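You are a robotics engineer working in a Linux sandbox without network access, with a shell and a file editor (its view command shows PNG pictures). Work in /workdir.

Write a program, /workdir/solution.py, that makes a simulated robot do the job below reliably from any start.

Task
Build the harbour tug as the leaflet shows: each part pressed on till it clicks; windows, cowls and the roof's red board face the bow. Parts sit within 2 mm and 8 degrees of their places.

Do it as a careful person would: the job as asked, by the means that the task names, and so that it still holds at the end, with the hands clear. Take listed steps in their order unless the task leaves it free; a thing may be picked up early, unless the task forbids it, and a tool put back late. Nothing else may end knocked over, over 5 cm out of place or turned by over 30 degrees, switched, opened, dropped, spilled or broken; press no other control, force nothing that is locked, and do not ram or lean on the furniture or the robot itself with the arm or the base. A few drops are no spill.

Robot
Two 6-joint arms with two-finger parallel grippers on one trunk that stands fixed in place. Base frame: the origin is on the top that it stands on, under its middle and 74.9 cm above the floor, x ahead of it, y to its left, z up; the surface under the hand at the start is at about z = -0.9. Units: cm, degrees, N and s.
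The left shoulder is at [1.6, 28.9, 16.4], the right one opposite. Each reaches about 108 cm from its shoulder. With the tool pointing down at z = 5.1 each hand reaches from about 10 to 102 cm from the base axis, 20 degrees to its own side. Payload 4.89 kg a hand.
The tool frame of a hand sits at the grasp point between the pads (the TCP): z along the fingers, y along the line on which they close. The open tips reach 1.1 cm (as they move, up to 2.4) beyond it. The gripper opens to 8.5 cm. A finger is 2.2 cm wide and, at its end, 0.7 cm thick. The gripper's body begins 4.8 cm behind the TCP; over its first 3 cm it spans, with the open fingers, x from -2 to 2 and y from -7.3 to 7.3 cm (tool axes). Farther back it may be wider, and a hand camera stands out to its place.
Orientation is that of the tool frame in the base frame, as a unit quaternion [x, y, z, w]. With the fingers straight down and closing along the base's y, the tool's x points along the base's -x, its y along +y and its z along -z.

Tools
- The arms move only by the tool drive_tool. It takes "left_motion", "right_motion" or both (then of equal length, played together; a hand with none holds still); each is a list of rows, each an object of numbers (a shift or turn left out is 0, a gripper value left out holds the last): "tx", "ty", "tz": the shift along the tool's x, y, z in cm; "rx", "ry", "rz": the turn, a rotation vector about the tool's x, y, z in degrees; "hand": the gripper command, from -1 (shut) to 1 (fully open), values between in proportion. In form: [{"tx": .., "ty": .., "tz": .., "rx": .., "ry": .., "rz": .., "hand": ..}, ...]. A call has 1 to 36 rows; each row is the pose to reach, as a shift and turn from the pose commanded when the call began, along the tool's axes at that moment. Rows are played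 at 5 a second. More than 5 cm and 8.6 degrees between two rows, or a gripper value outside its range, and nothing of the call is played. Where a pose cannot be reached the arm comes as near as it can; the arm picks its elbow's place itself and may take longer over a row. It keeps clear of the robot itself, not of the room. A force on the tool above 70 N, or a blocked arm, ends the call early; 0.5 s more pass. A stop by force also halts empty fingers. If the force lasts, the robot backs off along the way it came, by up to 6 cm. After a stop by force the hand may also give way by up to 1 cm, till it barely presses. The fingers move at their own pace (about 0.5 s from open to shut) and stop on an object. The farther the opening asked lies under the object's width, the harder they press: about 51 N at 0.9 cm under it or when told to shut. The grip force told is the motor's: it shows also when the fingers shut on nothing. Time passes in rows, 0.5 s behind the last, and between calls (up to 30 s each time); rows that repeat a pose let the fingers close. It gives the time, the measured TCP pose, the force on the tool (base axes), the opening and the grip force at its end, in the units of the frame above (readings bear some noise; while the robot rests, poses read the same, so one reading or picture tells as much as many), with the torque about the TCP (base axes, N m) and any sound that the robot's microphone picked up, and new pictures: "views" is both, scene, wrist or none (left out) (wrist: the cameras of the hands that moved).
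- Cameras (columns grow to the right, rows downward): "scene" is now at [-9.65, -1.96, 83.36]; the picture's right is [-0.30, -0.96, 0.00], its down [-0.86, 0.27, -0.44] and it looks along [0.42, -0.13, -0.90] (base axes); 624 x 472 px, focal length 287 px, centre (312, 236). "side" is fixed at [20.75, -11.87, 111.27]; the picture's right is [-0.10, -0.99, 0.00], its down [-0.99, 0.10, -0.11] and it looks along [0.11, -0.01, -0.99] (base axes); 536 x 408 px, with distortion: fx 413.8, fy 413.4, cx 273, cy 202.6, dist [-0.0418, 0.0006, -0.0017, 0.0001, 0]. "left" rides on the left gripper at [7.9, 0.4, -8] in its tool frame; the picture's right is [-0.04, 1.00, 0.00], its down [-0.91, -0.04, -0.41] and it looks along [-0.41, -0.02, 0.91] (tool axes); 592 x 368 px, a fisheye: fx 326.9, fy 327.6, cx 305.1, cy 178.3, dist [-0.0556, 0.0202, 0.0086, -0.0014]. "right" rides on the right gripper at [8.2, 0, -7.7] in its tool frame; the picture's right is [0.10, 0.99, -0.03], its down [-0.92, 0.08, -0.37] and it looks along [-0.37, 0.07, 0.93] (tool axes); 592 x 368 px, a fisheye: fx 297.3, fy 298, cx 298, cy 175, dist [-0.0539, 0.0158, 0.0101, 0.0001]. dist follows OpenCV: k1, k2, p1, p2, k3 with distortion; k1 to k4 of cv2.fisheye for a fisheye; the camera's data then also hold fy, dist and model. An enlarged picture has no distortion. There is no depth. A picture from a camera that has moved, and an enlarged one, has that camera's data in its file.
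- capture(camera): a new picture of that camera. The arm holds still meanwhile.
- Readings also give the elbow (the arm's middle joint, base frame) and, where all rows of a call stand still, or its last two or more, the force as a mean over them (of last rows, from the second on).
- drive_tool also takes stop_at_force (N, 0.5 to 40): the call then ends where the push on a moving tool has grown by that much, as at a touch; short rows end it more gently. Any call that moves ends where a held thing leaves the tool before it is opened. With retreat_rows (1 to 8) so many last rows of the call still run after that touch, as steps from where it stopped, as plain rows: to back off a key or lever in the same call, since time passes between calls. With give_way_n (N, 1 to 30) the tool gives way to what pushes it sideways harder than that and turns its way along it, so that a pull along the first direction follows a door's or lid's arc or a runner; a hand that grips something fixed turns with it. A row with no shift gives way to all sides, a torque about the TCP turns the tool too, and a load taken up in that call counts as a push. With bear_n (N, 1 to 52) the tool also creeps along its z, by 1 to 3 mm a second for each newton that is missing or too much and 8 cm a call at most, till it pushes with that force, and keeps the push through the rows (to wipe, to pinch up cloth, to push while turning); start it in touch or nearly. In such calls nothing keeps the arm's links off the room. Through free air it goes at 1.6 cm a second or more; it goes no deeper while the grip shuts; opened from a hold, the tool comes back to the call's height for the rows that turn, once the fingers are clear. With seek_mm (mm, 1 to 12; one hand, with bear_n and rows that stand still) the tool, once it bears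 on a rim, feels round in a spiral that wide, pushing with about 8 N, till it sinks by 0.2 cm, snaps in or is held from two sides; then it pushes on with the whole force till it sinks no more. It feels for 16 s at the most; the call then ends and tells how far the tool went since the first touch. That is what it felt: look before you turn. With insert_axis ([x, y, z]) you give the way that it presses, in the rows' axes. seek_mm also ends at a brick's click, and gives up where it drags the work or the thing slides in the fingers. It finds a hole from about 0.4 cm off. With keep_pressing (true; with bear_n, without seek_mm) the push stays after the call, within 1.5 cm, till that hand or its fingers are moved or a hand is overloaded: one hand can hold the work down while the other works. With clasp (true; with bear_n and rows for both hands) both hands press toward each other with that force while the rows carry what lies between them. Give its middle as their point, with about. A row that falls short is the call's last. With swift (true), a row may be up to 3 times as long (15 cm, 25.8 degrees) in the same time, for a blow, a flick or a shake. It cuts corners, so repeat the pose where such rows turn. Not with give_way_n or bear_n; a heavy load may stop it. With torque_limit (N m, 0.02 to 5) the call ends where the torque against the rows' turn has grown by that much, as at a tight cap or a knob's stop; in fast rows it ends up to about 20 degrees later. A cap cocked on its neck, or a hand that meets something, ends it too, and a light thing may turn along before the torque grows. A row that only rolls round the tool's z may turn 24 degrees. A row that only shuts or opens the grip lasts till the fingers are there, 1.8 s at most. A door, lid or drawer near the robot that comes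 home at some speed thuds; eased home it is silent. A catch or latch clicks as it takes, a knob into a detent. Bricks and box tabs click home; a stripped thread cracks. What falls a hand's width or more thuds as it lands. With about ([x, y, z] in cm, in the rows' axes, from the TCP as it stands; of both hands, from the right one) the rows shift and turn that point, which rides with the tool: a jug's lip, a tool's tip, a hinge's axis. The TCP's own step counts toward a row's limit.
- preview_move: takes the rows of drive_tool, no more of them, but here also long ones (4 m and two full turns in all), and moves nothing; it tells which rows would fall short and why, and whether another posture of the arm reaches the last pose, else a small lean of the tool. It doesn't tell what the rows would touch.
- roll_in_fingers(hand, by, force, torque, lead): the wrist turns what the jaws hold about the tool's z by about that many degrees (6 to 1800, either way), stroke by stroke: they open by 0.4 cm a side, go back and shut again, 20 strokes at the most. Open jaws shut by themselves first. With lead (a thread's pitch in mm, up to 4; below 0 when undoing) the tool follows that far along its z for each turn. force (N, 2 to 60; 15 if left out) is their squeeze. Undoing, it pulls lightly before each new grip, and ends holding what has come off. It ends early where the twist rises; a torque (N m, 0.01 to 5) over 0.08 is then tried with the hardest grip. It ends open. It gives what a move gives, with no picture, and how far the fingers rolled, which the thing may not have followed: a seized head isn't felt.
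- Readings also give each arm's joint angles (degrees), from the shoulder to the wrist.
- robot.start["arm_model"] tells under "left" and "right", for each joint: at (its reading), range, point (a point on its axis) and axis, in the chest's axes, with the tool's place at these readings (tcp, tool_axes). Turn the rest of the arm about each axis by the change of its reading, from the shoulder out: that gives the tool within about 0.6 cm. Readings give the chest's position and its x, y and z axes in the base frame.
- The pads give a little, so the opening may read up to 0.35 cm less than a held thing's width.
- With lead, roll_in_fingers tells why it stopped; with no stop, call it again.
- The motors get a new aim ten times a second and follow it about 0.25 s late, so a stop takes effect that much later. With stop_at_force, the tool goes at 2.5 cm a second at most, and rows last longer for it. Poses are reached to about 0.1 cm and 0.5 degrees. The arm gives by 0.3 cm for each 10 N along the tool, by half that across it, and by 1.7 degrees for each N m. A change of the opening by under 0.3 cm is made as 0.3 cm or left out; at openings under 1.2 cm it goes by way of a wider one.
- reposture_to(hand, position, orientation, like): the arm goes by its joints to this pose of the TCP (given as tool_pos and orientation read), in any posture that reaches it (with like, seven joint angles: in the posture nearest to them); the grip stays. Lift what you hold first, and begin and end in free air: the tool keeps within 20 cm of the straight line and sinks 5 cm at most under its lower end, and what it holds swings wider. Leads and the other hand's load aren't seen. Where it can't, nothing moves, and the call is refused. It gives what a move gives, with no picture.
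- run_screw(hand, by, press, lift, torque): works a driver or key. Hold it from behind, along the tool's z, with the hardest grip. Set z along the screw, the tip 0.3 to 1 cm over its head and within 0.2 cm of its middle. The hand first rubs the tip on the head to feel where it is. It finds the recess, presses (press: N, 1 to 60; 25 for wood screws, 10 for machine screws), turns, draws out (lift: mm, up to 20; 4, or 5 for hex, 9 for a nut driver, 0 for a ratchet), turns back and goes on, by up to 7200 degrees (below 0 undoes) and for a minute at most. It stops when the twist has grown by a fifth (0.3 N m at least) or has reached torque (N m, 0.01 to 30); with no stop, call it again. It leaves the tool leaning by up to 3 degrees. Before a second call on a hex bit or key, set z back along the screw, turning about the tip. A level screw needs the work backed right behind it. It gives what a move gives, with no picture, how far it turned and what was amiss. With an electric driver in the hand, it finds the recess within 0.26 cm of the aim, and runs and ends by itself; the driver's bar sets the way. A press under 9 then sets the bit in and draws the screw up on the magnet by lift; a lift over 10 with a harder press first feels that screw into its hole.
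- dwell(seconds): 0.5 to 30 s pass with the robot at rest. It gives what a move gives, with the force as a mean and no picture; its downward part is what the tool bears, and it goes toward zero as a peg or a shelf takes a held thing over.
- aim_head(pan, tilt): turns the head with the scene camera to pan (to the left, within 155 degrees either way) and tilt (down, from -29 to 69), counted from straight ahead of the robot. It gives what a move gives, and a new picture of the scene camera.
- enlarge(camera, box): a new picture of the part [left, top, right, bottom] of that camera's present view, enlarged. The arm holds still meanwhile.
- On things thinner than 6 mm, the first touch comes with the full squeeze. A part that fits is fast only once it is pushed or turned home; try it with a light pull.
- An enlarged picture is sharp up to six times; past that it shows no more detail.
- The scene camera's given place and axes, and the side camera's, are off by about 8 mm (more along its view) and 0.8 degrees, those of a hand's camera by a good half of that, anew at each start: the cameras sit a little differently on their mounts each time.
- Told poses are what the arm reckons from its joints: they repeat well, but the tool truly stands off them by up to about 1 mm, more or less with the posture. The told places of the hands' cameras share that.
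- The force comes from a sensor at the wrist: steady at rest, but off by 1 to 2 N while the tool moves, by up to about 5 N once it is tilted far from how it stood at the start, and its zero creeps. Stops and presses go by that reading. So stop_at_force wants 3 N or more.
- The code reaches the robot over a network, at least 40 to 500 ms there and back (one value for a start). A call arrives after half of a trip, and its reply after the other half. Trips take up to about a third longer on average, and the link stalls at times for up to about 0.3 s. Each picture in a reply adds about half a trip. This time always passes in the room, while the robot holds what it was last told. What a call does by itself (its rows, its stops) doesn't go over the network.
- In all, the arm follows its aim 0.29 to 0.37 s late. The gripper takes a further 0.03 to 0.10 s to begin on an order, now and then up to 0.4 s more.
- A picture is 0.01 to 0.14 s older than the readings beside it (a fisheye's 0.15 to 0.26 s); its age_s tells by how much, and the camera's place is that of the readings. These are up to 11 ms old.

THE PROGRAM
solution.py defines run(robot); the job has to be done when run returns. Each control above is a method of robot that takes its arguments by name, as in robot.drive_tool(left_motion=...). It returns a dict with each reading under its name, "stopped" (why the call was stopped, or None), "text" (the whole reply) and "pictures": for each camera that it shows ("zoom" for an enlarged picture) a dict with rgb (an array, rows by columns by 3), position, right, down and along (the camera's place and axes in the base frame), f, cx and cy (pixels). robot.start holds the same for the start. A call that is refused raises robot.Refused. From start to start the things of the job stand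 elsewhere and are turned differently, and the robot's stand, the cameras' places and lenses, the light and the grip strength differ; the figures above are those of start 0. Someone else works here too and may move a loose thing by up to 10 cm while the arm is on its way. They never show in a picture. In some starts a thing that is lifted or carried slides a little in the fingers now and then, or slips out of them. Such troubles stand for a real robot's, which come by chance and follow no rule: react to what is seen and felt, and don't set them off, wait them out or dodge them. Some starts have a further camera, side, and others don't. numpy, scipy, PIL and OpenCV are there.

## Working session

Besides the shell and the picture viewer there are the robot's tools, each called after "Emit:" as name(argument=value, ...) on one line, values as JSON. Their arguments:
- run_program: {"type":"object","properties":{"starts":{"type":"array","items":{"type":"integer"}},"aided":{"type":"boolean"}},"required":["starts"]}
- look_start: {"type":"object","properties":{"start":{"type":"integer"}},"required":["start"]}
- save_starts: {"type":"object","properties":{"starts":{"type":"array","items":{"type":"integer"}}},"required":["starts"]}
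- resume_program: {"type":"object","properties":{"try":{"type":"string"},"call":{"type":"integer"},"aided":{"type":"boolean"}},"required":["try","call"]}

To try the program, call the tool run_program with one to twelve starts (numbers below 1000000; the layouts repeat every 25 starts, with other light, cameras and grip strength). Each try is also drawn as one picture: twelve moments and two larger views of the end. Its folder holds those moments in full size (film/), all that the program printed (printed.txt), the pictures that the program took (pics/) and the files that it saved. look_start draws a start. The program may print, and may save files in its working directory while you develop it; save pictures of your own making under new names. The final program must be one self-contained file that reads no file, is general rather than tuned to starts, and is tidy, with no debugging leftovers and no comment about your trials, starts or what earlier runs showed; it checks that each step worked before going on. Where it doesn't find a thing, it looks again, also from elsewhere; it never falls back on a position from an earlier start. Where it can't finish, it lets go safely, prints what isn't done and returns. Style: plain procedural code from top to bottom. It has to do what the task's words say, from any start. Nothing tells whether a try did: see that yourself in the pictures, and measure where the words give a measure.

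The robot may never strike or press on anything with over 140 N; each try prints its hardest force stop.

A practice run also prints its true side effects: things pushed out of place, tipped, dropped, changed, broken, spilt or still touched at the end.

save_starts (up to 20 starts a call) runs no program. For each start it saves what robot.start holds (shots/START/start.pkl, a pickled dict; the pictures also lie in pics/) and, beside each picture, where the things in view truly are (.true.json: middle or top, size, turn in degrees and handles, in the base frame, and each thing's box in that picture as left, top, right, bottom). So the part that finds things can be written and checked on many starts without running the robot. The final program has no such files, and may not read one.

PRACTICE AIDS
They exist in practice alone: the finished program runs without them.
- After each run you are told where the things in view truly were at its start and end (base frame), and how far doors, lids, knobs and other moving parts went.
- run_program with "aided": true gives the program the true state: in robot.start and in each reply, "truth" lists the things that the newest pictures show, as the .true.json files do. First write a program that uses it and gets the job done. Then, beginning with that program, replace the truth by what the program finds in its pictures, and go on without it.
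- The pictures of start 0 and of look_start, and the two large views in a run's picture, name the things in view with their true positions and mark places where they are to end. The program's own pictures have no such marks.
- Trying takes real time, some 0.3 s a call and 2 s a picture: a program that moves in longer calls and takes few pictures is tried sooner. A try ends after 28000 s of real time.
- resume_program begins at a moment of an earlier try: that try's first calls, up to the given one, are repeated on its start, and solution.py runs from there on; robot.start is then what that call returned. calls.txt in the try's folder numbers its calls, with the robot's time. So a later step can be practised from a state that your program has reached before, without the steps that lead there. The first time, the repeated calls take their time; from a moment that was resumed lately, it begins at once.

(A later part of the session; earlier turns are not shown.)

```bash
cd /workdir && cat src/n_work.py
```

```text
# ---------------------------------------------------------------- handling the parts

ON_PEG = .38
PRESS_ASIDE = {'deckhouse': -1.18, 'cowl': -.9}
PROBES = np.array(list(product(np.linspace(-.5, .5, 41), np.linspace(-.35, .35, 29), [0])))


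def approach(hand, goal, slow):
    """Moves straight to a pose, the last stretch slowly, and tells whether nothing was touched on the way."""
    way = tool(hand)[:3, 3] - goal[:3, 3]
    near = shift(min(slow, norm(way)) * unit(way)) @ goal
    return drive(hand, [*line(tool(hand), near, .45), *line(near, goal, .12), goal], stop_at_force=4)


def bear_down(hand, newtons, anchor):
    """Pushes straight down with a force. Under load the arm gives outward; this keeps the tool over an anchor pose."""
    outward = unit((anchor[:3, 3] - (BASE_X, SIDE[hand] * BASE_Y, 0)) * (1, 1, 0))
    give = .0052 * spot(turn(Z, SIDE[hand] * 16), outward)
    for _ in range(3):
        back = .7 * (anchor - tool(hand))[:3, 3] * (1, 1, 0) - give * (newtons - force(hand)[2])
        drive(hand, shift(np.outer((.5, 1, 1), back)) @ tool(hand), bear_n=float(np.clip(newtons, 1, 52)),
              insert_axis=(-tool(hand)[2, :3]).tolist())
        if force(hand)[2] > .85 * newtons - 1.5:
            break


def boat_cover(hull):
    return [(world.body_model, hull), (world.peg_model, hull)]


def sight_boat(view, cover):
    """The hull's pose as a close picture shows it, and the support for it."""
    return fit_edges(world.peg_model, world.hull, [view], (.12, .12, .04, 1e-4, 1e-4, .003), (.35, .13),
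                     hand_cover(view) + cover + [(world.body_model, world.hull)])


def let_go(slant=1):
    """Opens the fingers a little and draws back. The part is then loose where it was held."""
    held, T = world.held, tool(world.held.hand)
    part = Record(kind=held.kind, pose=T @ held.pose, middle=spot(T @ held.pose, world.kit[held.kind].middle),
                  belief=1, merit=0, checked=False)
    world.held = None
    world.loose.append(part)
    drive(held.hand, [T], max(held.width, opening(held.hand)) + RELEASE_PLAY)
    slide(held.hand, backed(T, slant, held.depth), .6)
    return part


def pick_up(part, plan, is_seated=False):
    """Takes a last look at a part from just above, grasps it and lifts it; off its seat, only with a light pull."""
    hand, model = plan.hand, world.kit[part.kind]
    height = plan.depth if plan.slant else HOVER
    world.tried += [(hand, plan.source @ plan.grasp), (hand, plan.target @ plan.grasp)]
    use(hand)
    travel(hand, joints_for(hand, backed(plan.source @ plan.grasp, plan.slant, height)), plan.width + plan.play)
    view = photograph(hand, part.middle, model.radius + 1)
    seen, support = fit_edges(model, part.pose, [view], (.15, .15, .04, .01, .01, .03), (.4, .2, .12),
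                              hand_cover(view) + boat_cover(world.hull))
    if 0 < support < .42 or apart(spot(seen, model.middle), part.middle) > .6:
        raise Trouble(f'the {part.kind} is no longer where it was')
    source = seen @ inv(part.pose) @ plan.source
    goal = source @ plan.grasp
    has_touched = not approach(hand, goal, .8)
    if not is_at(hand, goal, .27):
        slide(hand, backed(goal, plan.slant, height))
        raise Trouble(f'something is in the way of grasping the {part.kind}')
    if has_touched:
        slide(hand, shift(.1 * Z) @ tool(hand))
    drive(hand, [tool(hand)] * 2, 0)
    off = (inv(tool(hand)) @ goal)[:3, 3] * (1, 0, 1)
    world.held = Record(hand=hand, kind=part.kind, pose=shift(off) @ inv(plan.grasp), width=plan.width, depth=plan.depth, source=source)
    forget(part)
    if not EMPTY < opening(hand) < plan.width + .9:
        let_go(plan.slant)
        raise Trouble(f'the fingers did not close on the {part.kind}')
    if is_seated and not any(slide(hand, shift(Z) @ goal, .08, stop_at_force=3) for _ in range(2)):
        slide(hand, goal, .1)
        let_go()
        raise Fast(f'the {part.kind} holds on its peg')
    if not slide(hand, backed(goal, plan.slant, height), .6):
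        raise Trouble(f'the {part.kind} could not be lifted')


def carry_to(places):
    """Takes the held part to just above that one of the places where it can best be let go, and gives that place."""
    held = world.held
    grasp = Record(pose=inv(held.pose), width=held.width, depth=held.depth)
    costs = stance_costs(held.hand, held.kind, shift(.15 * Z) @ places, grasp, RELEASE_PLAY, [0, 1], obstacles())
    if not np.isfinite(costs.min()):
        raise NoWay(f'the {held.kind} cannot be set down there as it is held')
    place = places[costs.argmin()]
    travel(held.hand, joints_for(held.hand, shift(HOVER * Z) @ place @ grasp.pose))
    return place


def lay_down(place):
    """Lowers the held part until something touches, and lets it go."""
    hand, goal = world.held.hand, place @ inv(world.held.pose)
    travel(hand, joints_for(hand, shift(HOVER * Z) @ goal))
    corners = carry(place, world.kit[world.held.kind].corners)
    drop = (corners[:, 2] - floor_height(corners)).min()
    approach(hand, shift(-(drop + .2) * Z) @ goal, 1.2)
    slide(hand, shift(.08 * Z) @ tool(hand))
    let_go()


def check_grip(view):
    """Corrects where the held part is believed to sit between the fingers."""
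    held, model = world.held, world.kit[world.held.kind]
    own, fingers = Record(**{**vars(view), 'pose': inv(view.tool) @ view.pose}), [(hand_cover(view)[0][0], np.eye(4))]
    kept, support = fit_edges(model, held.pose, [own], (.05, .02, .05, .01, .02, .01), (.2, .1), fingers)
    slid, slid_support = fit_edges(model, held.pose, [own], (.4, .02, .4, .01, .15, .01), (.9, .5, .2, .1), fingers)
    if abs(opening(held.hand) + .1 - held.width) > .25 or max(support, slid_support) < .4:
        raise Trouble(f'the {held.kind} does not sit well between the fingers')
    if slid_support > max(support + .15, .55):
        held.pose = slid
    else:
        middle = spot(held.pose, model.middle)
        across = unit(np.cross(Y, middle - own.pose[:3, 3]))
        held.pose = shift(across * (across @ (spot(kept, model.middle) - middle))) @ held.pose


def aim_at(seat, home):
    """Takes the held part over its seat, looks at both, and gives the pose in which the part is home."""
    hand, radius = world.held.hand, max(world.kit[seat.kind].radius + 3, 7)
    travel(hand, joints_for(hand, shift(HOVER * Z) @ home @ inv(world.held.pose)))
    for has_tracked in (False, True):
        view = photograph(hand, home[:3, 3] + (HOVER / 2 + .5) * Z, radius)
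        check_grip(view)
        hull, support = sight_boat(view, [])
        seen = hull @ inv(world.hull) @ home
        is_near = norm((seen - home)[:3, 3]) < .3
        if support > .45 and is_near or has_tracked:
            return seen if support > .6 and is_near else home
        track_hull(hand)
        home = carry_to(seat_poses(seat))


def touch_down(hand, goal, start):
    """Lowers the held part from a height over its goal till it bears, and gives the tool's place there."""
    over = [shift(height * Z) @ goal for height in np.arange(PEG + .35, start + .01, .45)[::-1]]
    lift = shift(max(over[0][2, 3] - tool(hand)[2, 3], 0) * Z) @ tool(hand)
    if drive(hand, [lift, lift, *over, over[-1]], stop_at_force=8):
        unloaded = force(hand)[2]
        if not drive(hand, shift(np.outer(np.arange(PEG + .35, -.4, -.1), Z)) @ goal, stop_at_force=4):
            bear_down(hand, unloaded + 5, tool(hand))
        place = tool(hand)[:3, 3]
        if force(hand)[2] > unloaded + 2.5:
            bear_down(hand, unloaded + 1.5, tool(hand))
        if place[2] > goal[2, 3] - .3:
            return place
    slide(hand, shift(HOVER * Z) @ goal, .6)
    raise Trouble(f'the peg for the {world.held.kind} is not where it seemed to be')


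def next_probe(offsets, misses):
    """The offset that most likely finds the peg, given the misses so far. A lower miss was on the peg's chamfer."""
    odds = 1 / (1 + np.square(PROBES / (.2, .14, 1)).sum(1)) ** 3
    top = np.median(misses[:, 2].tolist() + [PEG + .06])
    for miss in misses:
        near = np.exp(-(apart(offsets, miss) / .11) ** 4)
        odds *= 1.02 - near if miss[2] > top - .06 else .04 + np.exp(-np.square(apart(offsets, miss) / .05 - 2))
    return offsets[((cdist(offsets, offsets) < .06) @ odds).argmax()]


def set_on_peg(home):
    """Lowers the held part onto its peg. Where it lands on top of the peg, it is lifted and tried a little to the side."""
    hand, goal, tries = world.held.hand, home @ inv(world.held.pose), np.zeros((0, 3))
    closing = unit(goal[:3, 1] * (1, 1, 0))
    offsets = PROBES @ np.array([np.cross(closing, Z), closing, Z])
    while len(tries) < 22:
        place = touch_down(hand, shift(next_probe(offsets, tries)) @ goal, PEG + .35 if len(tries) else HOVER)
        tries = np.vstack([tries, place - goal[:3, 3]])
        lowest = tries[tries[:, 2].argmin()]
        if lowest[2] < max(ON_PEG, min(tries[:, 2].max() - .28, PEG)):
            if lowest[2] < tries[-1, 2]:
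                touch_down(hand, shift(lowest * (1, 1, 0)) @ goal, PEG + .35)
            return
    slide(hand, shift(HOVER * Z) @ goal, .6)
    raise Trouble(f'the {world.held.kind} did not go on its peg')


def hover_to_press(seat, first_hand, part=None):
    """Brings shut finger tips over the part on a seat. Gives the hand, and its pose when they touch the part at home."""
    model, aside = world.kit[seat.kind], PRESS_ASIDE.get(seat.kind, 0) * world.scale * X
    top = aside + model.skin[np.abs(model.skin - aside)[:, :2].max(1) < 1, 2].max() * Z
    home, stances = world.hull @ seat.pose, []
    step = 180 if seat.kind in PRESS_ASIDE else 90 if KIT[seat.kind][2] else 30
    T = home @ shift(top + tip_reach(0) * Z) @ turn(Z, np.arange(0, 360, step)) @ DOWN
    fixed = np.concatenate([obstacles(part), home @ part_boxes(seat.kind)])
    for hand in SIDE:
        gaps = np.min([clearance(hand, joints_for(hand, shift(up * Z) @ T), hand_boxes(0, 0), fixed, .4) for up in (.4, HOVER)], 0)
        costs = np.abs(joints_for(hand, T) - joints(hand)).max(1) / 100 - 10 * gaps + 2 * (hand != first_hand)
        stances += [(cost, hand, U) for cost, U in zip(costs[gaps > .1], T[gaps > .1])]
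    if not stances:
        raise NoWay(f'the {seat.kind} cannot be reached from above')
    _, hand, T = min(stances, key=lambda stance: stance[0])
    use(hand)
    travel(hand, joints_for(hand, shift(3 * Z) @ T), 0)
    return hand, T


def press_home(seat, hand, part=None):
    """Sees that a part stands on its peg, and presses on it, harder and harder, till all parts so far have clicked.

    Gives the height at which the part then stands over its seat.
    """
    model, due = world.kit[seat.kind], sum(other.filled or other is seat for other in world.seats)
    for has_tracked in (False, True):
        hand, T = hover_to_press(seat, hand, part)
        standing = shift(.15 * Z) @ world.hull @ seat.pose
        view = photograph(hand, spot(standing, model.middle), model.radius + 3)
        hull, support = sight_boat(view, [(model, standing)])
        moved = (hull @ inv(world.hull) @ standing - standing)[:3, 3] * (1, 1, 0)
        if support > .5 and norm(moved) < .15 or has_tracked:
            break
        track_hull(hand)
    seen, support = fit_edges(model, standing, [view], (.1, .1, .1, .05, .05, .03), (.3, .15), hand_cover(view) + boat_cover(world.hull))
    if 0 < support < .42 or apart(seen[:3, 3], standing[:3, 3]) > .4:
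        raise Trouble(f'the {seat.kind} does not stand on its peg')
    if not approach(hand, shift(-.45 * Z) @ T, 1.4):
        anchor = tool(hand)
        bear_down(hand, 4, anchor)
        for newtons in (15, 24, 33, 42, 51):
            if world.clicks < due and tool(hand)[2, 3] - T[2, 3] < ON_PEG + .08:
                bear_down(hand, newtons, anchor)
        bear_down(hand, 4, anchor)
    height = tool(hand)[2, 3] - T[2, 3]
    slide(hand, shift(HOVER * Z) @ T)
    return height


def mend(hand):
    """Where a fitted part was heard to come loose, presses on all of them again, the latest first."""
    fitted = [seat for seat in world.seats if seat.filled]
    for seat in fitted[::-1]:
        if world.clicks < len(fitted):
            try:
                press_home(seat, hand)
            except Trouble:
                continue
    world.clicks = len(fitted)


def recover():
    """After a mishap, looks for what was dropped, or lays down what is still held."""
    held, dropped, world.dropped = world.held, world.dropped, None
    if dropped:
        T, world.hints = tool(dropped.hand), []
        slide(dropped.hand, shift(2 * Z) @ T)
        scan(T[:3, 3] * (1, 1, 0))
    if not held:
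        return
    model = world.kit[held.kind]
    base = np.r_[spot(held.source, model.middle)[:2], carry(held.source, model.corners)[:, 2].min() - 1]
    places = [shift(point) @ turn(Z, yaw) @ shift(-base) @ held.source
              for point in free_spots(held.kind, base, None) for yaw in range(0, 360, 30)]
    lay_down(carry_to(np.array(places)))


def relay(part, seat):
    """Lays a part down in a better place and way. If need be, the arm beside it makes room for the other one."""
    near = nearer_hand(part.middle)
    plan = plan_detour(part, seat, False) or plan_detour(part, seat, True)
    is_cramped = not plan
    if is_cramped:
        park(near, part.middle)
        plan = plan_detour(part, seat, False) or plan_detour(part, seat, True)
    if plan:
        pick_up(part, plan)
        lay_down(plan.target)
    if is_cramped:
        park(near)
    if not plan:
        world.daring += .7
        raise (Trouble if world.daring < 2.5 else GiveUp)(f'there is no way to grasp the {seat.kind}')


def is_on_seat(part, seat):
    home = world.hull @ seat.pose
    return norm((part.pose - home)[:3, 3]) < .45 and turned_from(seat.kind, part.pose, home) < 10


def fill(seat):
    """Fits a part to a seat. One that cannot be taken there in one grasp is first laid down in a better way."""
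    presses, clicks, is_in_doubt = 0, world.clicks, False
    world.tried, world.daring = [], 0
    for _ in range(16):
        try:
            recover()
            if is_in_doubt:
                scan(spot(world.hull, seat.pose[:3, 3]))
            part, is_in_doubt = locate(seat), False
            hand, is_seated = nearer_hand(part.middle), is_on_seat(part, seat)
            if presses > 1 or not is_seated:
                plan, presses = plan_fitting(part, seat), 0
                if not plan:
                    relay(part, seat)
                    continue
                pick_up(part, plan, is_seated)
                set_on_peg(aim_at(seat, plan.target))
                part, hand = let_go(), plan.hand
            presses, clicks = presses + 1, min(clicks, world.clicks)
            if abs(press_home(seat, hand, part)) > .35 or world.clicks <= clicks:
                raise Trouble(f'the {seat.kind} has not clicked home')
            forget(part)
            seat.filled = True
            model_boat()
            return mend(hand)
        except Fast:
            world.clicks = clicks + 1
        except Trouble as trouble:
            print(f'Trying again: {trouble}.')
            is_in_doubt = world.held is not None
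    raise GiveUp(f'the {seat.kind} could not be fitted')


# ---------------------------------------------------------------- the job

def start_up(robot):
    """Finds the hull, from it the bench, and the true places of the cameras. Till then, the arms keep well away from all."""
    vars(world).update(robot=robot, reading=robot.start, clicks=0, daring=0, held=None, dropped=None, loose=[], hints=[],
                       seats=[], rest={}, trail={hand: [] for hand in SIDE}, grey={}, tints=dict(TINTS), scale=.98, hull=shift((32, 0, 4)) @ turn(Z, -90))
    world.mount = {hand: inv(tool(hand)) @ camera_pose(robot.start['pictures'][hand]) for hand in SIDE}
    world.mount_error = {hand: np.eye(4) for hand in SIDE}
    world.room = {'bench': shift((30, 0, 4)) @ bench_boxes(12), 'clutter': box([(0, -70, -2)], [(70, 70, 9)]),
                  'leaflet': leaflet_boxes(np.array([49., 40, 0]), np.array([49., -42, 0]))}
    model_boat()
    draw_back()
    world.hull = find_hull('left')
    place_bench()
    for hand in SIDE:
        park(hand)
    calibrate()
    place_bench()
    build_kit()
    world.seats = list_seats()


def place_bench():
    bench = world.bench = shift(world.hull[:3, 3]) @ turn(Z, np.degrees(np.arctan(world.hull[1, 1] / world.hull[0, 1])))
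    world.room.update(bench=bench @ bench_boxes(0), clutter=bench @ box([(-30, 42, -5)], [(40, 80, 4)]),
                      leaflet=bench @ leaflet_boxes(np.array([20., 28, -5]), np.array([20., -29, -5])))


def run(robot):
    try:
        start_up(robot)
        survey(0)
        for seat in world.seats:
            fill(seat)
        print('The tug is built.')
    except (GiveUp, Trouble, robot.Refused) as reason:
        missing = [seat.kind for seat in world.seats if not seat.filled]
        print(f'Not finished: {reason}. Not fitted: {", ".join(missing) or "all parts"}.')
    for step in (recover, lambda: use('left'), lambda: use('right')):
        try:
            step()
        except (Trouble, robot.Refused) as reason:
            print(f'The hands could not be cleared: {reason}.')
```

```bash
cd /workdir && cat dev0.py dev1.py dev2.py ed.py sm.py f.sh lib.py t26.py vw.py
```

```text
import pickle,time,sys
np.set_printoptions(suppress=True,precision=2,linewidth=250)
OUT=[]; LOG=[]
def P(*a):
    if not OUT: OUT.append(open('out.txt','w'))
    print(*a,file=OUT[0],flush=True)
def stack():
    f=sys._getframe(2); n=[]
    while f:
        if f.f_code.co_name not in ('run','<module>','drive','wrapped','_run_code','_run_module_code','run_path','_run_module_as_main'): n.append(f.f_code.co_name)
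        f=f.f_back
    return '<'.join(n[:3])
class Spy:
    def __init__(s,r): s.r=r; s.start=r.start; s.Refused=r.Refused; s.n=0
    def __getattr__(s,name):
        def call(**k):
            r=getattr(s.r,name)(**k); s.n+=1
            if name=='drive_tool':
                h='left' if 'left_motion' in k else 'right'
                extra=[l.replace("the force on the tool changed by as much as was asked; the commanded pose now lies on the row's line, as far along as the tool got",'FORCE') for l in r['text'].split('\n') if not l.startswith(('left_','right_','chest','head','time_s','left joints','right joints','stops so far'))]
                P(' #%d'%s.n,r['time_s'],stack(),h[0],len(k[h+'_motion']),r[h+'_tool_pos'],'F',r[h+'_force'],'w',r[h+'_width'],*extra)
            return r
        return call
_ph=photograph
def photograph(hand,target,radius):
    v=_ph(hand,target,radius); v.n=len(LOG); d=dict(vars(v)); d.update(blurs={},target=target,tag=stack(),rgb=cv2.imencode('.webp',v.rgb,[cv2.IMWRITE_WEBP_QUALITY,101])[1],q={h:joints(h) for h in SIDE}); LOG.append(d)
    P('photo',v.n,d['tag'],hand,target,v.pose[:3,3],joints(hand).round(),'cpu',round(time.process_time())); return v
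def dump():
    pickle.dump(dict(log=LOG,**{k:v for k,v in vars(world).items() if k not in('robot','reading','kit') and not k.endswith('_model')}),open('log.pkl','wb'))


import traceback
_fe=fit_edges
def fit_edges(model,T,views,slack,reaches,others=()):
    U,s=_fe(model,T,views,slack,reaches,others); c=sys._getframe(1).f_code.co_name
    if c in('pick_up','check_grip','aim_at','press_home','track_hull','find_hull','sight_boat','check_seated'):
        at=model.middle if model not in [] and model is not world.peg_model else world.seat.pose[:3,3]
        P('   fit',c,'boat' if model is world.peg_model else 'part','sup %.2f'%s,'d',spot(U,at)-spot(T,at),'r',rotation_vector(U@inv(T)).round(1))
        LOG[-1].setdefault('fits',[]).append((c,'boat' if model is world.peg_model else next((k for k,m in getattr(world,'kit',{}).items() if m is model),None),T,U,s))
    return U,s
def wrap(name,before=None,after=None):
    f=globals()[name]
    def wrapped(*a,**k):
        if before: before(*a,**k)
        try: r=f(*a,**k)
        except Trouble as e:
            if not hasattr(e,'said'): e.said=1; P('!! TROUBLE',name,e)
            raise
        if after: after(r,*a,**k)
        return r
    globals()[name]=wrapped
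def show_plan(tag):
    def f(pl,part,*a,**k):
        if not pl: P('PLAN',tag,'none',part.kind,part.middle,part.pose[2,:3]); return
        a,b=pl.source@pl.grasp,pl.target@pl.grasp
        P('PLAN',tag,part.kind,part.middle,'up',part.pose[2,:3],'%s %d/%d%s c%.1f play %.1f slant %.1f w %.2f'%(pl.hand[0],angle(a[:3,2],-Z),angle(b[:3,2],-Z),'v' if b[2,0]<-.1 else '',pl.cost,pl.play,pl.slant,pl.width),'from',a[:3,3],'to',b[:3,3])
    return f
def seat_start(seat): world.seat=seat; P('=====SEAT',[s is seat for s in world.seats].index(True),seat.kind,'call',world.robot.n,'cpu',round(time.process_time()))
wrap('fill',seat_start)
wrap('plan_fitting',None,show_plan('fit')); wrap('plan_detour',None,show_plan('detour'))
wrap('inspect',None,lambda r,p,*a:P('INSPECT',p.kind,p.middle,'->',[(f.kind,f.middle,round(f.support,2),round(float(f.votes),2)) for f in r]))
wrap('survey',None,lambda r,t:P('SURVEY',len(world.loose),[(p.kind[:5],*p.middle[:2].round().astype(int).tolist(),int(100*p.belief)) for p in sorted(world.loose,key=lambda p:p.kind)]))
wrap('scan',None,lambda r,t:P('SCAN',t,[(p.kind[:5],*p.middle[:2].round().astype(int).tolist(),int(100*p.belief)) for p in world.loose if apart(p.middle,t)<18],'HINTS',[(p.kind[:5],*p.middle[:2].round().astype(int).tolist(),int(100*p.votes)) for p in world.hints if apart(p.middle,t)<18]))
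wrap('set_on_peg',lambda home:P('GOAL',(home@inv(world.held.pose))[:3,3]))
wrap('touch_down',None,lambda r,h,g,s:P('TOUCH',round(r[2]-g[2,3],2),r[:2]-g[:2,3],g[:2,3]))
wrap('park',None,lambda r,h,s=None:P('PARK',h,s,world.rest[h]))
wrap('track_hull',lambda h:setattr(world,'h0',world.hull),lambda r,h:P('HULL',(world.hull-world.h0)[:2,3],rotation_vector(world.hull@inv(world.h0))[2].round(2)))
wrap('hover_to_press',None,lambda r,*a:P('PRESSGOAL',r[1][:3,3]))
wrap('window_match',None,lambda r,*a:P('WINDOWS',r))
wrap('calibrate',None,lambda r:P('CAL',world.hull[:3,3],rotation_vector(world.hull),world.scale))
for n in('drive','relay','pick_up','aim_at','press_home','recover','lay_down','carry_to','locate'): wrap(n)
def _note(v,*a): LOG[-1].update(hull=world.hull,filled=sum(s.filled for s in world.seats),held=world.held and dict(vars(world.held)),loose=[Record(**vars(p)) for p in world.loose],rest=dict(world.rest),done=[s.filled for s in world.seats])
wrap('photograph',None,_note)
def proof():
    try:
        t=spot(world.hull,(1,0,4)); eye=spot(world.hull,(24,0,22)); hand=nearer_hand(eye)
        fake=[Record(pose=shift(spot(world.hull,(23*np.cos(a),23*np.sin(a),24))),tool=np.eye(4)) for a in np.radians([70,110,150,180,-70,-110,-150])]
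        v=look(hand,t,9.5,29,49,fake); cv2.imwrite('proof.jpg',v.rgb[...,::-1]); use('left'); use('right')
    except Exception as e: P('no proof',e)
_run=run
def run(robot):
    try:
        _run(Spy(robot))
        if world.seats and world.seats[10].filled: proof()
    except Exception: P(traceback.format_exc()); raise
    finally:
        P('END cpu',round(time.process_time())); dump()
# drop injector
import os
_drive=drive; RNG=np.random.default_rng(); DROPS={}
def drive(hand,path,width=None,**o):
    st=stack()
    if world.held and width is None and DROPS.get(id(world.seat),0)<2 and len(path)>5 and ((st.startswith('travel<aim_at') and RNG.random()<.2) or (o.get('stop_at_force')==8 and RNG.random()<.35)):
        k=RNG.integers(len(path)//2 if not o else 1,len(path)); _drive(hand,path[:k],**o); w=opening(hand); P('INJECT',st,k,len(path))
        _drive(hand,[tool(hand)]*2,w+.7); _drive(hand,[shift(1.5*Z)@tool(hand)]*2); _drive(hand,[tool(hand)]*3,0); return False
    return _drive(hand,path,width,**o)
_fill=fill
def fill(seat):
    try: _fill(seat)
    except GiveUp as e:
        P('!! TROUBLE GIVEUP',e); print('GIVEUP',e)
        if seat.kind in('deckhouse','hatch','wheelhouse','roof','smokestack'): raise
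def sub(f,*pairs):
    import glob
    f=(glob.glob('src/'+f+'_*.py') or [f])[0]; s=open(f).read()
    for a,b in zip(pairs[::2],pairs[1::2]):
        if isinstance(a,tuple): i=s.index(a[0]); a=s[i:s.index(a[1],i) if a[1] else None]
        assert s.count(a)==1,(f,s.count(a),a); s=s.replace(a,b)
    open(f,'w').write(s)
def ed(*pairs):
    import glob
    S={f:open(f).read() for f in glob.glob('src/*.py')}
    for a,b in zip(pairs[::2],pairs[1::2]):
        k=a[0] if isinstance(a,tuple) else a; F=[f for f in S for _ in range(S[f].count(k))]
        assert len(F)==1,(F,a); s=S[F[0]]; i=s.index(k)
        j=i+len(k) if k is a else s.index(a[1],i) if a[1] else len(s)
        S[F[0]]=s[:i]+b+s[j:]
    for f in S: open(f,'w').write(S[f])
import sys,re,numpy as np
def nums(s): return [float(x) for x in re.findall(r'-?\d+\.?\d*',s)]
def summarize(d,only=None):
    L=open(d+'/out.txt').read().split('\n'); cur=''; goal=None; pg=None; out=[]
    for l in L:
        if l.startswith('=====SEAT'): out.append(cur); cur=l.split('SEAT')[1].split(' cpu')[0].replace('call ','#')+':'
        elif l.startswith('PLAN'):
            m=re.search(r'([lr] \d+/\d+v? c\S+)',l); cur+=' [%s%s]'%('D ' if 'detour' in l else '',m.group(1) if m else 'none')
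        elif l.startswith('GOAL'): goal=nums(l)
        elif l.startswith('PRESSGOAL'): pg=nums(l); cur+=' |P'
        elif l.startswith('!! TROUBLE'): cur+=' !!'+l[11:]
        elif l.startswith('   fit') and '-f' in sys.argv:
            n=nums(l.split('sup')[1]); cur+=' %s%d(%s)'%(l.split()[1][0]+l.split()[2][0],100*n[0],','.join('%d'%round(100*x) for x in n[1:4]))
        elif l.startswith('HULL'): cur+=' TRACK'+l[4:]
        elif l.startswith('PARK') and cur: cur+=' PARK'
        elif l.startswith('TOUCH'): n=nums(l); cur+=' h%d'%round(100*n[0])+'(%d,%d)'%(round(100*(n[3]+n[1]-goal[0])),round(100*(n[4]+n[2]-goal[1])))*(abs(n[3]-goal[0])+abs(n[4]-goal[1])>.03 and n[0]<.42)
        elif l.startswith(' #'):
            m=re.match(r' #(\d+) \S+ (\S+) . \d+ (\[.*?\]) F (\[.*?\]) w (\S+)(.*)',l); st=m.group(2); p=nums(m.group(3)); F=nums(m.group(4)); x=m.group(6)
            if 0: pass
            elif 'bear_down<press' in st: cur+=' %d@%d'%(round(100*(p[2]-pg[2])),F[2])
            elif st.startswith('approach<pick') and 'FORCE' in x: cur+=' touch'
            elif 'stopped' in x and 'FORCE' not in x: cur+=' {#%s %s %s}'%(m.group(1),st,x[:150])
            if 'heard' in x: cur+='*'+('' if 'snap' in x else x.split('heard')[1][:20])
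    out.append(cur); return out
if __name__=='__main__':
    for d in sys.argv[1:]:
        if d[0]!='-':
            print(d)
            for l in summarize(d):
                if '-t' not in sys.argv or '!!' in l or '{' in l or 'TRACK' in l: print(l[:1200])
#!/bin/bash
awk "/=====SEAT $2 /{p=1;print;next} /=====SEAT/{p=0} p" /workdir/runs/$1/out.txt | sed 's/; the commanded pose.*//; s/np.float64//g; s/array//g; s/out of reach, approached as far as the arm can//' | cut -c1-${3:-210}
import sys,pickle,glob,json,time
import util as U
def loadsrc(upto='z'):
    for f in sorted(glob.glob('src/[a-%s]_*.py'%upto)): exec(compile(open(f).read(),f,'exec'),globals())
loadsrc()
np.set_printoptions(suppress=True,linewidth=200,precision=3)
def mkview(p): return Record(rgb=p['rgb'],f=p['f'],centre=np.array([p['cx'],p['cy']])-.5,pose=U.campose(p),blurs={})
def draw(m,T,v,sz=250,pad=1.15):
    t=trace(m,T,v,.1,most=3000); c=pixels(v,spot(T,m.middle)); r=m.radius*v.f/norm(v.pose[:3,3]-T[:3,3])*pad
    k=sz/(2*r); im=cv2.warpAffine(v.rgb,np.array([[k,0,sz/2-c[0]*k],[0,k,sz/2-c[1]*k]]),(sz,sz),flags=cv2.INTER_CUBIC)
    if t:
        for a in ((t.at-c)*k+sz/2).round().astype(int):
            if 0<=a.min() and a.max()<sz: im[a[1],a[0]]=(0,255,255)
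    return im
def loadrun(d):
    D=pickle.load(open(d+'/log.pkl','rb')); V=[]
    for p in D['log']:
        v=Record(**p); v.blurs={}
        if v.rgb.ndim<3: v.rgb=cv2.imdecode(v.rgb,1)
        v.pose=v.told@D['mount_error'][v.hand]; V.append(v)
    world.__dict__.update({k:x for k,x in D.items() if k!='log'}); model_boat()
    if '018_' in d:
        dz=shift((world.hull[2,3]-world.bench[2,3])*Z); world.bench=dz@world.bench; world.board=dz@world.board; world.room={k:dz@b for k,b in world.room.items()}
    return V
def goto(v):
    world.hull=v.hull; world.held=v.held and Record(**v.held); world.loose=list(getattr(v,'loose',[])); world.hints=[]; world.tried=[]; world.rest=getattr(v,'rest',world.rest); world.daring=0; world.trail={h:[] for h in SIDE}
    for i,s in enumerate(world.seats): s.filled=v.done[i] if getattr(v,'done',0) else i<v.filled
    model_boat(); world.reading={}
    for h in SIDE:
        T=tool_at(h,v.joints[h]); world.reading.update({h+'_joint angles':np.insert(v.joints[h],2,0),h+'_width':v.opening,h+'_tool_pos':T[:3,3],h+'_orientation':Rotation.from_matrix(T[:3,:3]).as_quat()})
def prep(d):
    V=loadrun(d)
    for v in V:
        if not hasattr(v,'joints'): v.joints=getattr(v,'q',None) or {v.hand:joints_for(v.hand,v.tool)}
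    world.bench=shift(world.hull[:3,3])@turn(Z,np.degrees(np.arctan(world.hull[1,1]/world.hull[0,1])))
    world.grey={h:peg_grey([v for v in V[1:13] if v.hand==h]) for h in SIDE}; world.tints=dict(TINTS)
    world.seats=[Record(kind=k,filled=False) for s in LEAFLET for k,_,_ in s]; world.loose=[]; world.room.pop('rest',0)
    return V[13:-1 if '015' in d else -3]
NAMES={'towing winch':'winch','engine hatch':'hatch','anchor windlass':'windlass','wheelhouse roof':'roof','signal mast':'mast','roof beacon':'beacon','smokestack crown':'crown','cowl ventilator':'cowl'}
def truth(s):
    out={}
    for f in glob.glob(f'shots/{s%25}/pics/*.true.json'):
        for t in json.load(open(f))['things']: out[tuple(t['centre'])]=dict(t,kind=NAMES.get(t['name'],t['name']))
    return list(out.values())
DS=['runs/016_start0']+[f'runs/015_start{s}' for s in(2,4,20)]+sorted(glob.glob('runs/017_*'))
import resource
resource.setrlimit(resource.RLIMIT_AS,(2500000000,)*2)
from lib import *
# usage: t26.py "[(run,[[n,m],[k]])]"  -> what review finds
for d,sets in eval(sys.argv[1]):
    V=loadrun('runs/'+d); build_kit()
    for ns in sets:
        goto(V[ns[0]]); t=time.time()
        if '-k' not in sys.argv: world.loose=[]
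        review([V[n] for n in ns],V[ns[0]].target,3 if len(ns)>1 else 18)
        print(d,ns,round(time.time()-t),[(p.kind,spot(inv(world.hull),p.middle).round(1).tolist(),round(p.support,2),round(float(p.votes),2),int(angle(p.pose[:3,2],Z))) for p in world.loose],'HINTS',[(p.kind,spot(inv(world.hull),p.middle).round().tolist(),round(float(p.votes),2)) for p in world.hints])
from lib import *
from PIL import Image
# usage: vw.py run size n[,n...] [raw]
V=loadrun(sys.argv[1]); build_kit(); sz=int(sys.argv[2]); ims=[]; last=None
for n in eval(sys.argv[3]):
    v=V[n]; k=sz/len(v.rgb); im=cv2.resize(v.rgb,(sz,sz),interpolation=cv2.INTER_AREA)
    if v.filled!=last:
        for i,s in enumerate(world.seats): s.filled=i<v.filled
        model_boat(); last=v.filled
    world.held=v.held and Record(**v.held); done=set()
    for c,what,T,U,s in getattr(v,'fits',[])*(len(sys.argv)<5):
        if what is None or what in done: continue
        done.add(what); m=world.peg_model if what=='boat' else world.kit[what]
        if c=='check_grip': U=v.tool@U
        t=trace(m,U,v,.1,hand_cover(v)+[(world.body_model,U)] if what=='boat' else hand_cover(v)[:1],most=1500)
        if t:
            for a in ((t.at+.5)*k-.5).round().astype(int):
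                if 0<=a.min() and a.max()<sz: im[a[1],a[0]]=(0,255,255) if what=='boat' else (255,0,255)
    cv2.putText(im,str(n),(3,14),0,.5,(255,255,0)); ims.append(im)
c=max(1,1280//sz); c=min(c,len(ims)); ims+=[0*ims[0]]*(-len(ims)%c)
Image.fromarray(np.vstack([np.hstack(ims[i:i+c]) for i in range(0,len(ims),c)])).save('pics/a.png')
print([(n,V[n].tag,V[n].hull[:3,3].round(2).tolist()) for n in eval(sys.argv[3])])
```

```bash
cd /workdir && export OMP_NUM_THREADS=1 && ./f.sh 024_start101 11 | head -80; rm -f pics/a.png; python vw.py runs/024_start101 420 '[118,119,120,121,122,123]'
```

```text
=====SEAT 11 cowl call 533 cpu 183
 #534 1261.9 travel<look<inspect l 15 [37.08, 43.58, 12.23] F [0.3, -0.9, 0.5] w 8.53
photo 111 look<inspect<locate left [38.12 45.65  0.96] [45.56 41.04 19.66] [-17. -16. 139. 120. 104. 161.] cpu 183
 #536 1265.2 travel<look<inspect l 9 [36.84, 49.36, 11.8] F [-0.5, -1.1, -0.9] w 8.53
photo 112 look<inspect<locate left [38.12 45.65  0.96] [44.16 56.13 17.66] [-49. -11. 132. 100.  78. 161.] cpu 183
INSPECT cowl [38.12 45.65  0.96] -> [('cowl', ([38.05, 45.66,  0.89]), (0.84), 0.68)]
PLAN fit cowl [38.05 45.66  0.89] up [ 1.    0.   -0.02] l 30/60 c1.9 play 1.2 slant 0.0 w 1.22 from [38.44 45.23  3.36] to [26.49  6.53  9.4 ]
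 #538 1270.5 travel<pick_up<fill l 14 [38.41, 45.22, 7.82] F [-0.3, -1.1, 0.4] w 2.44
photo 113 pick_up<fill left [38.05 45.66  0.89] [45.33 36.7  11.43] [-11.   2. 132. 117. 116. 125.] cpu 184
   fit pick_up part sup 0.75 d [-0.01  0.03  0.03] r [-0.2 -0.3 -0. ]
 #540 1275.3 approach<pick_up<fill l 17 [38.42, 45.25, 3.39] F [0.0, -0.7, 1.1] w 2.44
 #541 1276.9 pick_up<fill l 2 [38.42, 45.25, 3.39] F [0.2, -1.0, 0.9] w 1.24
 #542 1279.6 slide<pick_up<fill l 9 [38.46, 45.25, 7.91] F [0.4, -0.7, 0.1] w 1.24
!! TROUBLE aim_at the arm has no free way
 #547 1286.8 travel<carry_to<recover l 23 [49.82, -8.28, 20.97] F [0.3, 0.4, -1.7] w 1.24
 #548 1290.2 travel<carry_to<recover l 12 [42.69, -20.9, 9.08] F [-0.7, 0.1, -0.5] w 1.24
 #549 1291.5 travel<lay_down<recover l 2 [42.42, -20.97, 8.97] F [-0.3, 0.5, -1.6] w 1.24
 #550 1296.7 approach<lay_down<recover l 22 [42.47, -20.95, 3.46] F [0.0, -0.2, -0.1] w 1.24 stopped in row 22 (left hand): FORCE
 #551 1298.1 slide<lay_down<recover l 2 [42.46, -20.97, 3.54] F [-0.9, 0.4, -1.2] w 1.24
 #552 1299.4 let_go<lay_down<recover l 1 [42.46, -20.97, 3.55] F [-0.4, 0.2, -1.0] w 1.85
 #553 1301.4 slide<let_go<lay_down l 5 [41.75, -20.16, 5.35] F [0.0, 0.0, -1.4] w 1.85
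 #554 1305.0 travel<look<scan l 13 [30.5, 6.17, 35.25] F [0.1, -0.5, 0.2] w 8.53
photo 114 look<scan<fill left [26.62  9.01  7.03] [26.13  9.14 45.57] [37. -3. 89. 73. 89.  7.] cpu 185
SCAN [26.62  9.01  7.03] [] HINTS [('roof', 29, 5, 33), ('roof', 30, -1, 36), ('cowl', 30, -2, 70), ('cowl', 29, 6, 51), ('cowl', 30, -1, 90), ('cowl', 30, 7, 48), ('cowl', 30, 0, 56), ('cowl', 31, -1, 47)]
 #556 1310.6 travel<use<look l 13 [45.05, 43.96, 31.92] F [-0.4, -0.1, -0.3] w 8.53
 #557 1319.2 travel<look<inspect r 36 [44.96, -17.54, 15.29] F [-1.0, 0.6, -0.1] w 8.53
 #558 1320.7 travel<look<inspect r 3 [45.54, -21.66, 12.81] F [-0.8, 0.6, 0.1] w 8.53
photo 115 look<inspect<locate right [ 42.84 -21.4    1.07] [ 42.64 -29.48  18.89] [  3.   1. 122. 116.  78. -60.] cpu 188
 #560 1324.6 travel<look<inspect r 12 [42.26, -12.94, 9.66] F [-1.4, -1.6, 1.9] w 8.53
photo 116 look<inspect<locate right [ 42.84 -21.4    1.07] [ 46.68 -14.38  18.87] [ 35.  20. 106. 101. 115. -82.] cpu 188
INSPECT cowl [ 42.84 -21.4    1.07] -> [('cowl', ([ 42.86, -21.45,   0.98]), (0.85), 0.59)]
PLAN fit cowl [ 42.86 -21.45   0.98] up [ 1.    0.   -0.02] r 31/60 c2.1 play 1.2 slant 0.0 w 1.22 from [ 42.48 -21.01   3.45] to [26.49  6.53  9.4 ]
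 #562 1330.9 travel<pick_up<fill r 20 [43.05, -19.24, 7.65] F [0.1, 0.0, 0.1] w 2.35
 #563 1333.0 travel<pick_up<fill r 6 [42.48, -21.0, 7.94] F [-0.6, -0.2, 1.2] w 2.35
photo 117 pick_up<fill right [ 42.86 -21.45   0.98] [ 36.01 -13.28  10.17] [ 28.   8. 135. 150. 120.  75.] cpu 189
   fit pick_up part sup 0.75 d [-0.02  0.05 -0.01] r [ 0.5  0.5 -0. ]
 #565 1337.9 approach<pick_up<fill r 17 [42.47, -21.0, 3.43] F [0.3, -1.0, 0.8] w 2.35
 #566 1339.4 pick_up<fill r 2 [42.47, -21.0, 3.44] F [0.6, -1.0, 1.0] w 1.24
 #567 1342.1 slide<pick_up<fill r 9 [42.48, -20.93, 7.92] F [0.5, -0.8, 0.4] w 1.24
 #568 1347.5 travel<aim_at<fill r 22 [26.58, 6.54, 13.75] F [-2.4, 1.7, -3.8] w 1.24
photo 118 aim_at<fill right [26.62  9.01  9.78] [26.62  4.25 23.79] [ 32.  18. 146. 209.  45. 144.] cpu 189
   fit check_grip part sup 0.69 d [ 0.01  0.05 -0.05] r [0.4 0.2 0.1]
   fit check_grip part sup 0.70 d [ 0.11  0.05 -0.18] r [0.5 0.6 0.2]
   fit sight_boat boat sup 0.79 d [0.08 0.04 0.04] r [0. 0. 0.]
GOAL [26.57  6.6   9.45]
 #570 1351.2 touch_down<set_on_peg<fill r 11 [26.58, 6.66, 10.35] F [-1.5, 2.0, -4.3] w 1.24
 #571 1353.5 touch_down<set_on_peg<fill r 14 [26.59, 6.6, 9.98] F [-1.2, 1.7, -4.0] w 1.24 stopped in row 8 (right hand): FORCE
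 #572 1355.0 bear_down<touch_down<set_on_peg r 3 [26.51, 6.53, 9.61] F [-1.5, 1.1, -4.1] w 1.24
 #573 1356.6 bear_down<touch_down<set_on_peg r 3 [26.55, 6.53, 9.57] F [-3.8, 0.7, 3.9] w 1.24
 #574 1358.1 bear_down<touch_down<set_on_peg r 3 [26.55, 6.54, 9.58] F [-3.7, -1.6, 2.5] w 1.24
TOUCH 0.12 [-0.02 -0.07] [26.57  6.6 ]
 #575 1359.9 let_go<fill r 1 [26.55, 6.53, 9.59] F [-1.2, 1.8, -4.2] w 1.85
 #576 1361.8 slide<let_go<fill r 5 [26.52, 4.79, 10.46] F [-1.8, 2.4, -4.4] w 1.85
 #577 1366.5 travel<hover_to_press<press_home r 18 [26.62, 9.9, 16.01] F [0.0, 0.8, 0.4] w 0.0
PRESSGOAL [26.65  9.89 13.02]
photo 119 press_home<fill right [26.61  9.01  9.01] [27.25 17.42 23.07] [ 54.  13. 104. 117.  90. 147.] cpu 189
   fit sight_boat boat sup 0.73 d [0.08 0.01 0.03] r [-0.  0.  0.]
   fit press_home part sup 0.39 d [-0.14  0.03 -0.01] r [-1.3  2.4  0.7]
!! TROUBLE press_home the cowl does not stand on its peg
 #579 1372.6 travel<use<look r 23 [26.9, -38.05, 31.89] F [-0.3, -0.8, 0.3] w 0.0
 #580 1376.2 travel<look<inspect l 13 [35.3, 6.74, 16.39] F [0.8, -1.6, 0.9] w 8.53
photo 120 look<inspect<locate left [26.68  9.    9.06] [34.43  4.91 27.82] [29. 19. 94. 75. 83. 28.] cpu 190
 #582 1379.8 travel<look<inspect l 10 [27.01, 8.46, 20.59] F [0.3, -0.1, -0.7] w 8.53
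photo 121 look<inspect<locate left [26.68  9.    9.06] [19.49 13.32 27.94] [ 39. -18. 129. 120.  92.   9.] cpu 190
INSPECT cowl [26.68  9.    9.06] -> []
 #584 1389.0 travel<look<scan l 7 [30.58, 6.19, 37.33] F [0.7, -0.7, -0.1] w 8.53
photo 122 look<scan<locate left [26.68  9.    9.06] [26.2   9.13 47.64] [37. -2. 86. 70. 89.  7.] cpu 197
SCAN [26.68  9.    9.06] [] HINTS [('cowl', 24, -2, 41), ('roof', 30, -1, 38), ('cowl', 30, -2, 73), ('roof', 25, -1, 21), ('cowl', 30, 0, 57), ('cowl', 24, -1, 58), ('cowl', 30, -1, 91), ('cowl', 31, -1, 47)]
 #586 1396.4 travel<use<look l 19 [45.04, 43.97, 31.8] F [0.3, -1.1, -0.1] w 8.53
 #588 1399.8 travel<look<inspect r 11 [30.92, -41.47, 14.15] F [0.5, 0.2, 0.5] w 8.53
photo 123 look<inspect<locate right [ 33.68 -46.18   1.83] [ 24.55 -46.01  20.89] [-27. -54. 156. 124.  94. -85.] cpu 199
 #591 1404.2 travel<look<inspect r 13 [35.52, -38.85, 13.01] F [-1.6, -1.1, 2.1] w 8.53
photo 124 look<inspect<locate right [ 33.68 -46.18   1.83] [ 41.26 -41.84  21.03] [   0.  -10.  133.  109.  115. -120.] cpu 199
INSPECT roof [ 33.68 -46.18   1.83] -> [('roof', ([ 32.07, -47.2 ,   0.21]), (0.81), 0.87)]
 #593 1410.9 travel<look<inspect r 12 [43.44, -1.97, 12.83] F [-1.8, 0.1, 0.6] w 8.53
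photo 125 look<inspect<locate right [43.86 -1.93  0.92] [52.04 -2.24 18.54] [  31.   16.  102.  110.   85. -150.] cpu 202
 #595 1414.2 travel<look<inspect r 9 [36.91, -0.75, 10.73] F [0.5, -0.5, -0.8] w 8.53
photo 126 look<inspect<locate right [43.86 -1.93  0.92] [39.89  4.95 18.81] [  51.   14.  119.  139.  118. -164.] cpu 202
INSPECT cowl [43.86 -1.93  0.92] -> []
 #597 1417.6 travel<look<inspect r 8 [30.0, -0.8, 20.96] F [-0.9, -0.4, 0.7] w 8.53
[(118, 'aim_at<fill', [28.17, 5.39, 4.34]), (119, 'press_home<fill', [28.17, 5.39, 4.34]), (120, 'look<inspect<locate', [28.17, 5.39, 4.34]), (121, 'look<inspect<locate', [28.17, 5.39, 4.34]), (122, 'look<scan<locate', [28.17, 5.39, 4.34]), (123, 'look<inspect<locate', [28.17, 5.39, 4.34])]
```

View /workdir/pics/a.png

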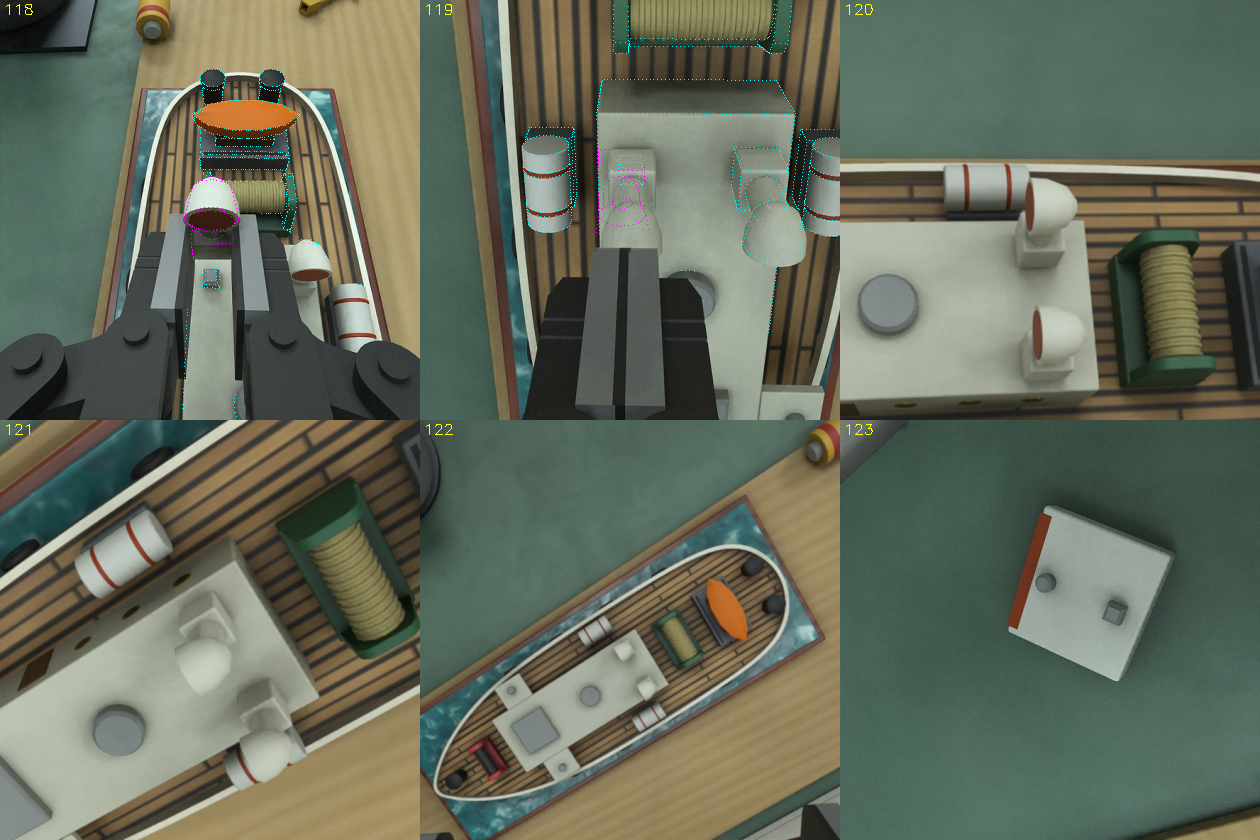

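```bash
cd /workdir && for d in runs/024_*; do echo $d; grep -n -B1 -A1 "no free way" $d/out.txt | grep -v "^--" | cut -c1-110 | awk '{print $1,$2,$4,$5,$6,$7,$8,$9}' | paste - - - | cut -c1-220; done; grep -rh "short" runs/0[01]*/printed.txt runs/0[01]*/out.txt 2>/dev/null | cut -c1-330 | sort | uniq | shuf -n 8 --random-source=solution.py
```

```text
runs/024_start100
469- #363 slide<pick_up<fill l 9 [17.79, 28.69, 6.7]	470:!! TROUBLE the arm has no free way	471- #369 travel<carry_to<recover l 11 [15.51, 9.09, 7.68]
706-PLAN detour light [ 20.43 -44.49 -0.27] up	707:!! TROUBLE the arm has no free way	708- #543 travel<look<inspect r 7 [26.4, -47.94, 8.35]
793-PLAN fit [ 16.4 -53.25 0.65] up [0.	794:!! TROUBLE the arm has no free way	795- #618 travel<look<inspect r 7 [23.45, -45.98, 8.78]
runs/024_start101
152-PLAN detour [17.11 46.18 0.14] up [-0.71 0.71	153:!! TROUBLE the arm has no free way	154- #137 travel<look<inspect l 5 [20.03, 54.18, 6.9]
161-PLAN detour [17.11 46.16 0.08] up [-0.73 0.67	162:!! TROUBLE the arm has no free way	163- #143 travel<look<inspect l 2 [23.42, 48.66, 8.46]
170-PLAN detour [17.12 46.17 0.15] up [-0.7 0.71	171:!! TROUBLE the arm has no free way	172- #149 travel<look<inspect l 2 [20.05, 54.26, 6.89]
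179-PLAN detour [17.11 46.17 0.1 ] up [-0.7	180:!! TROUBLE the arm has no free way	181- #155 travel<look<inspect l 2 [23.46, 48.75, 8.52]
188-PLAN detour [17.1 46.19 0.1 ] up [-0.7	189:!! TROUBLE the arm has no free way	190- #161 travel<look<inspect l 2 [20.04, 54.21, 6.81]
197-PLAN detour [17.1 46.18 0.11] up [-0.7 0.71	198:!! TROUBLE the arm has no free way	199- #167 travel<look<inspect l 2 [23.5, 48.7, 8.51]
432- #341 slide<pick_up<relay r 9 [22.48, -37.7, 6.74]	433:!! TROUBLE the arm has no free way	434- #347 travel<carry_to<recover r 19 [36.4, -31.28, 8.57]
707- #542 slide<pick_up<fill l 9 [38.46, 45.25, 7.91]	708:!! TROUBLE the arm has no free way	709- #547 travel<carry_to<recover l 23 [49.82, -8.28, 20.97]
runs/024_start103
206- #175 slide<pick_up<relay r 9 [28.52, -39.83, 8.0]	207:!! TROUBLE the arm has no free way	208- #181 travel<carry_to<recover r 22 [14.54, 12.58, 7.97]
310-PLAN fit raft [ 11.17 -17.22 0.33] up	311:!! TROUBLE the arm has no free way	312- #269 travel<look<inspect r 2 [20.48, -19.17, 7.75]
323- #278 slide<pick_up<fill r 9 [9.23, -17.07, 6.79]	324:!! TROUBLE the arm has no free way	325- #284 travel<carry_to<recover r 22 [10.99, -15.02, 7.75]
runs/024_start106
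227- #181 slide<pick_up<fill l 9 [10.73, 18.08, 6.03]	228:!! TROUBLE the arm has no free way	229- #187 travel<carry_to<recover l 20 [13.51, 15.27, 10.8]
362- #292 slide<let_go<fill r 4 [29.83, -19.05, 6.96]	363:!! TROUBLE the arm has no free way	364- #298 travel<look<inspect r 25 [30.22, -18.41, 17.01]
707- #545 slide<pick_up<fill r 9 [26.74, -41.36, 7.64]	708:!! TROUBLE the arm has no free way	709- #551 travel<carry_to<recover r 8 [44.43, -33.36, 8.87]
down 80.8 [25.54, 20.22, 6.42] F [-1.5, -1.2, 0.8] w 2.85 0.2 ["left hand out of reach, approached as far as the arm can: row 1 (row 1: the arm would meet the robot's body; short by 1.9 cm and 1.0 degrees)"]
 #236 653.1 approach<pick_up<fill r 17 [40.79, -43.11, 3.16] F [-1.3, -0.1, 0.2] w 4.65 right hand out of reach, approached as far as the arm can: row 11 (row 11: the arm would meet the robot's body; short by 0.4 cm and 0.0 degrees)
```

```bash
cd /workdir && ls runs/024_start101; sed -n 543,547p runs/024_start101/calls.txt | cut -c1-600
```

```text
calls.txt
film
film.png
log.pkl
out.txt
pics
printed.txt
proof.jpg
solution.py
543 1279.9 s preview_move
544 1280.4 s preview_move
545 1280.8 s preview_move
546 1281.1 s preview_move
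547 1286.8 s drive_tool
```

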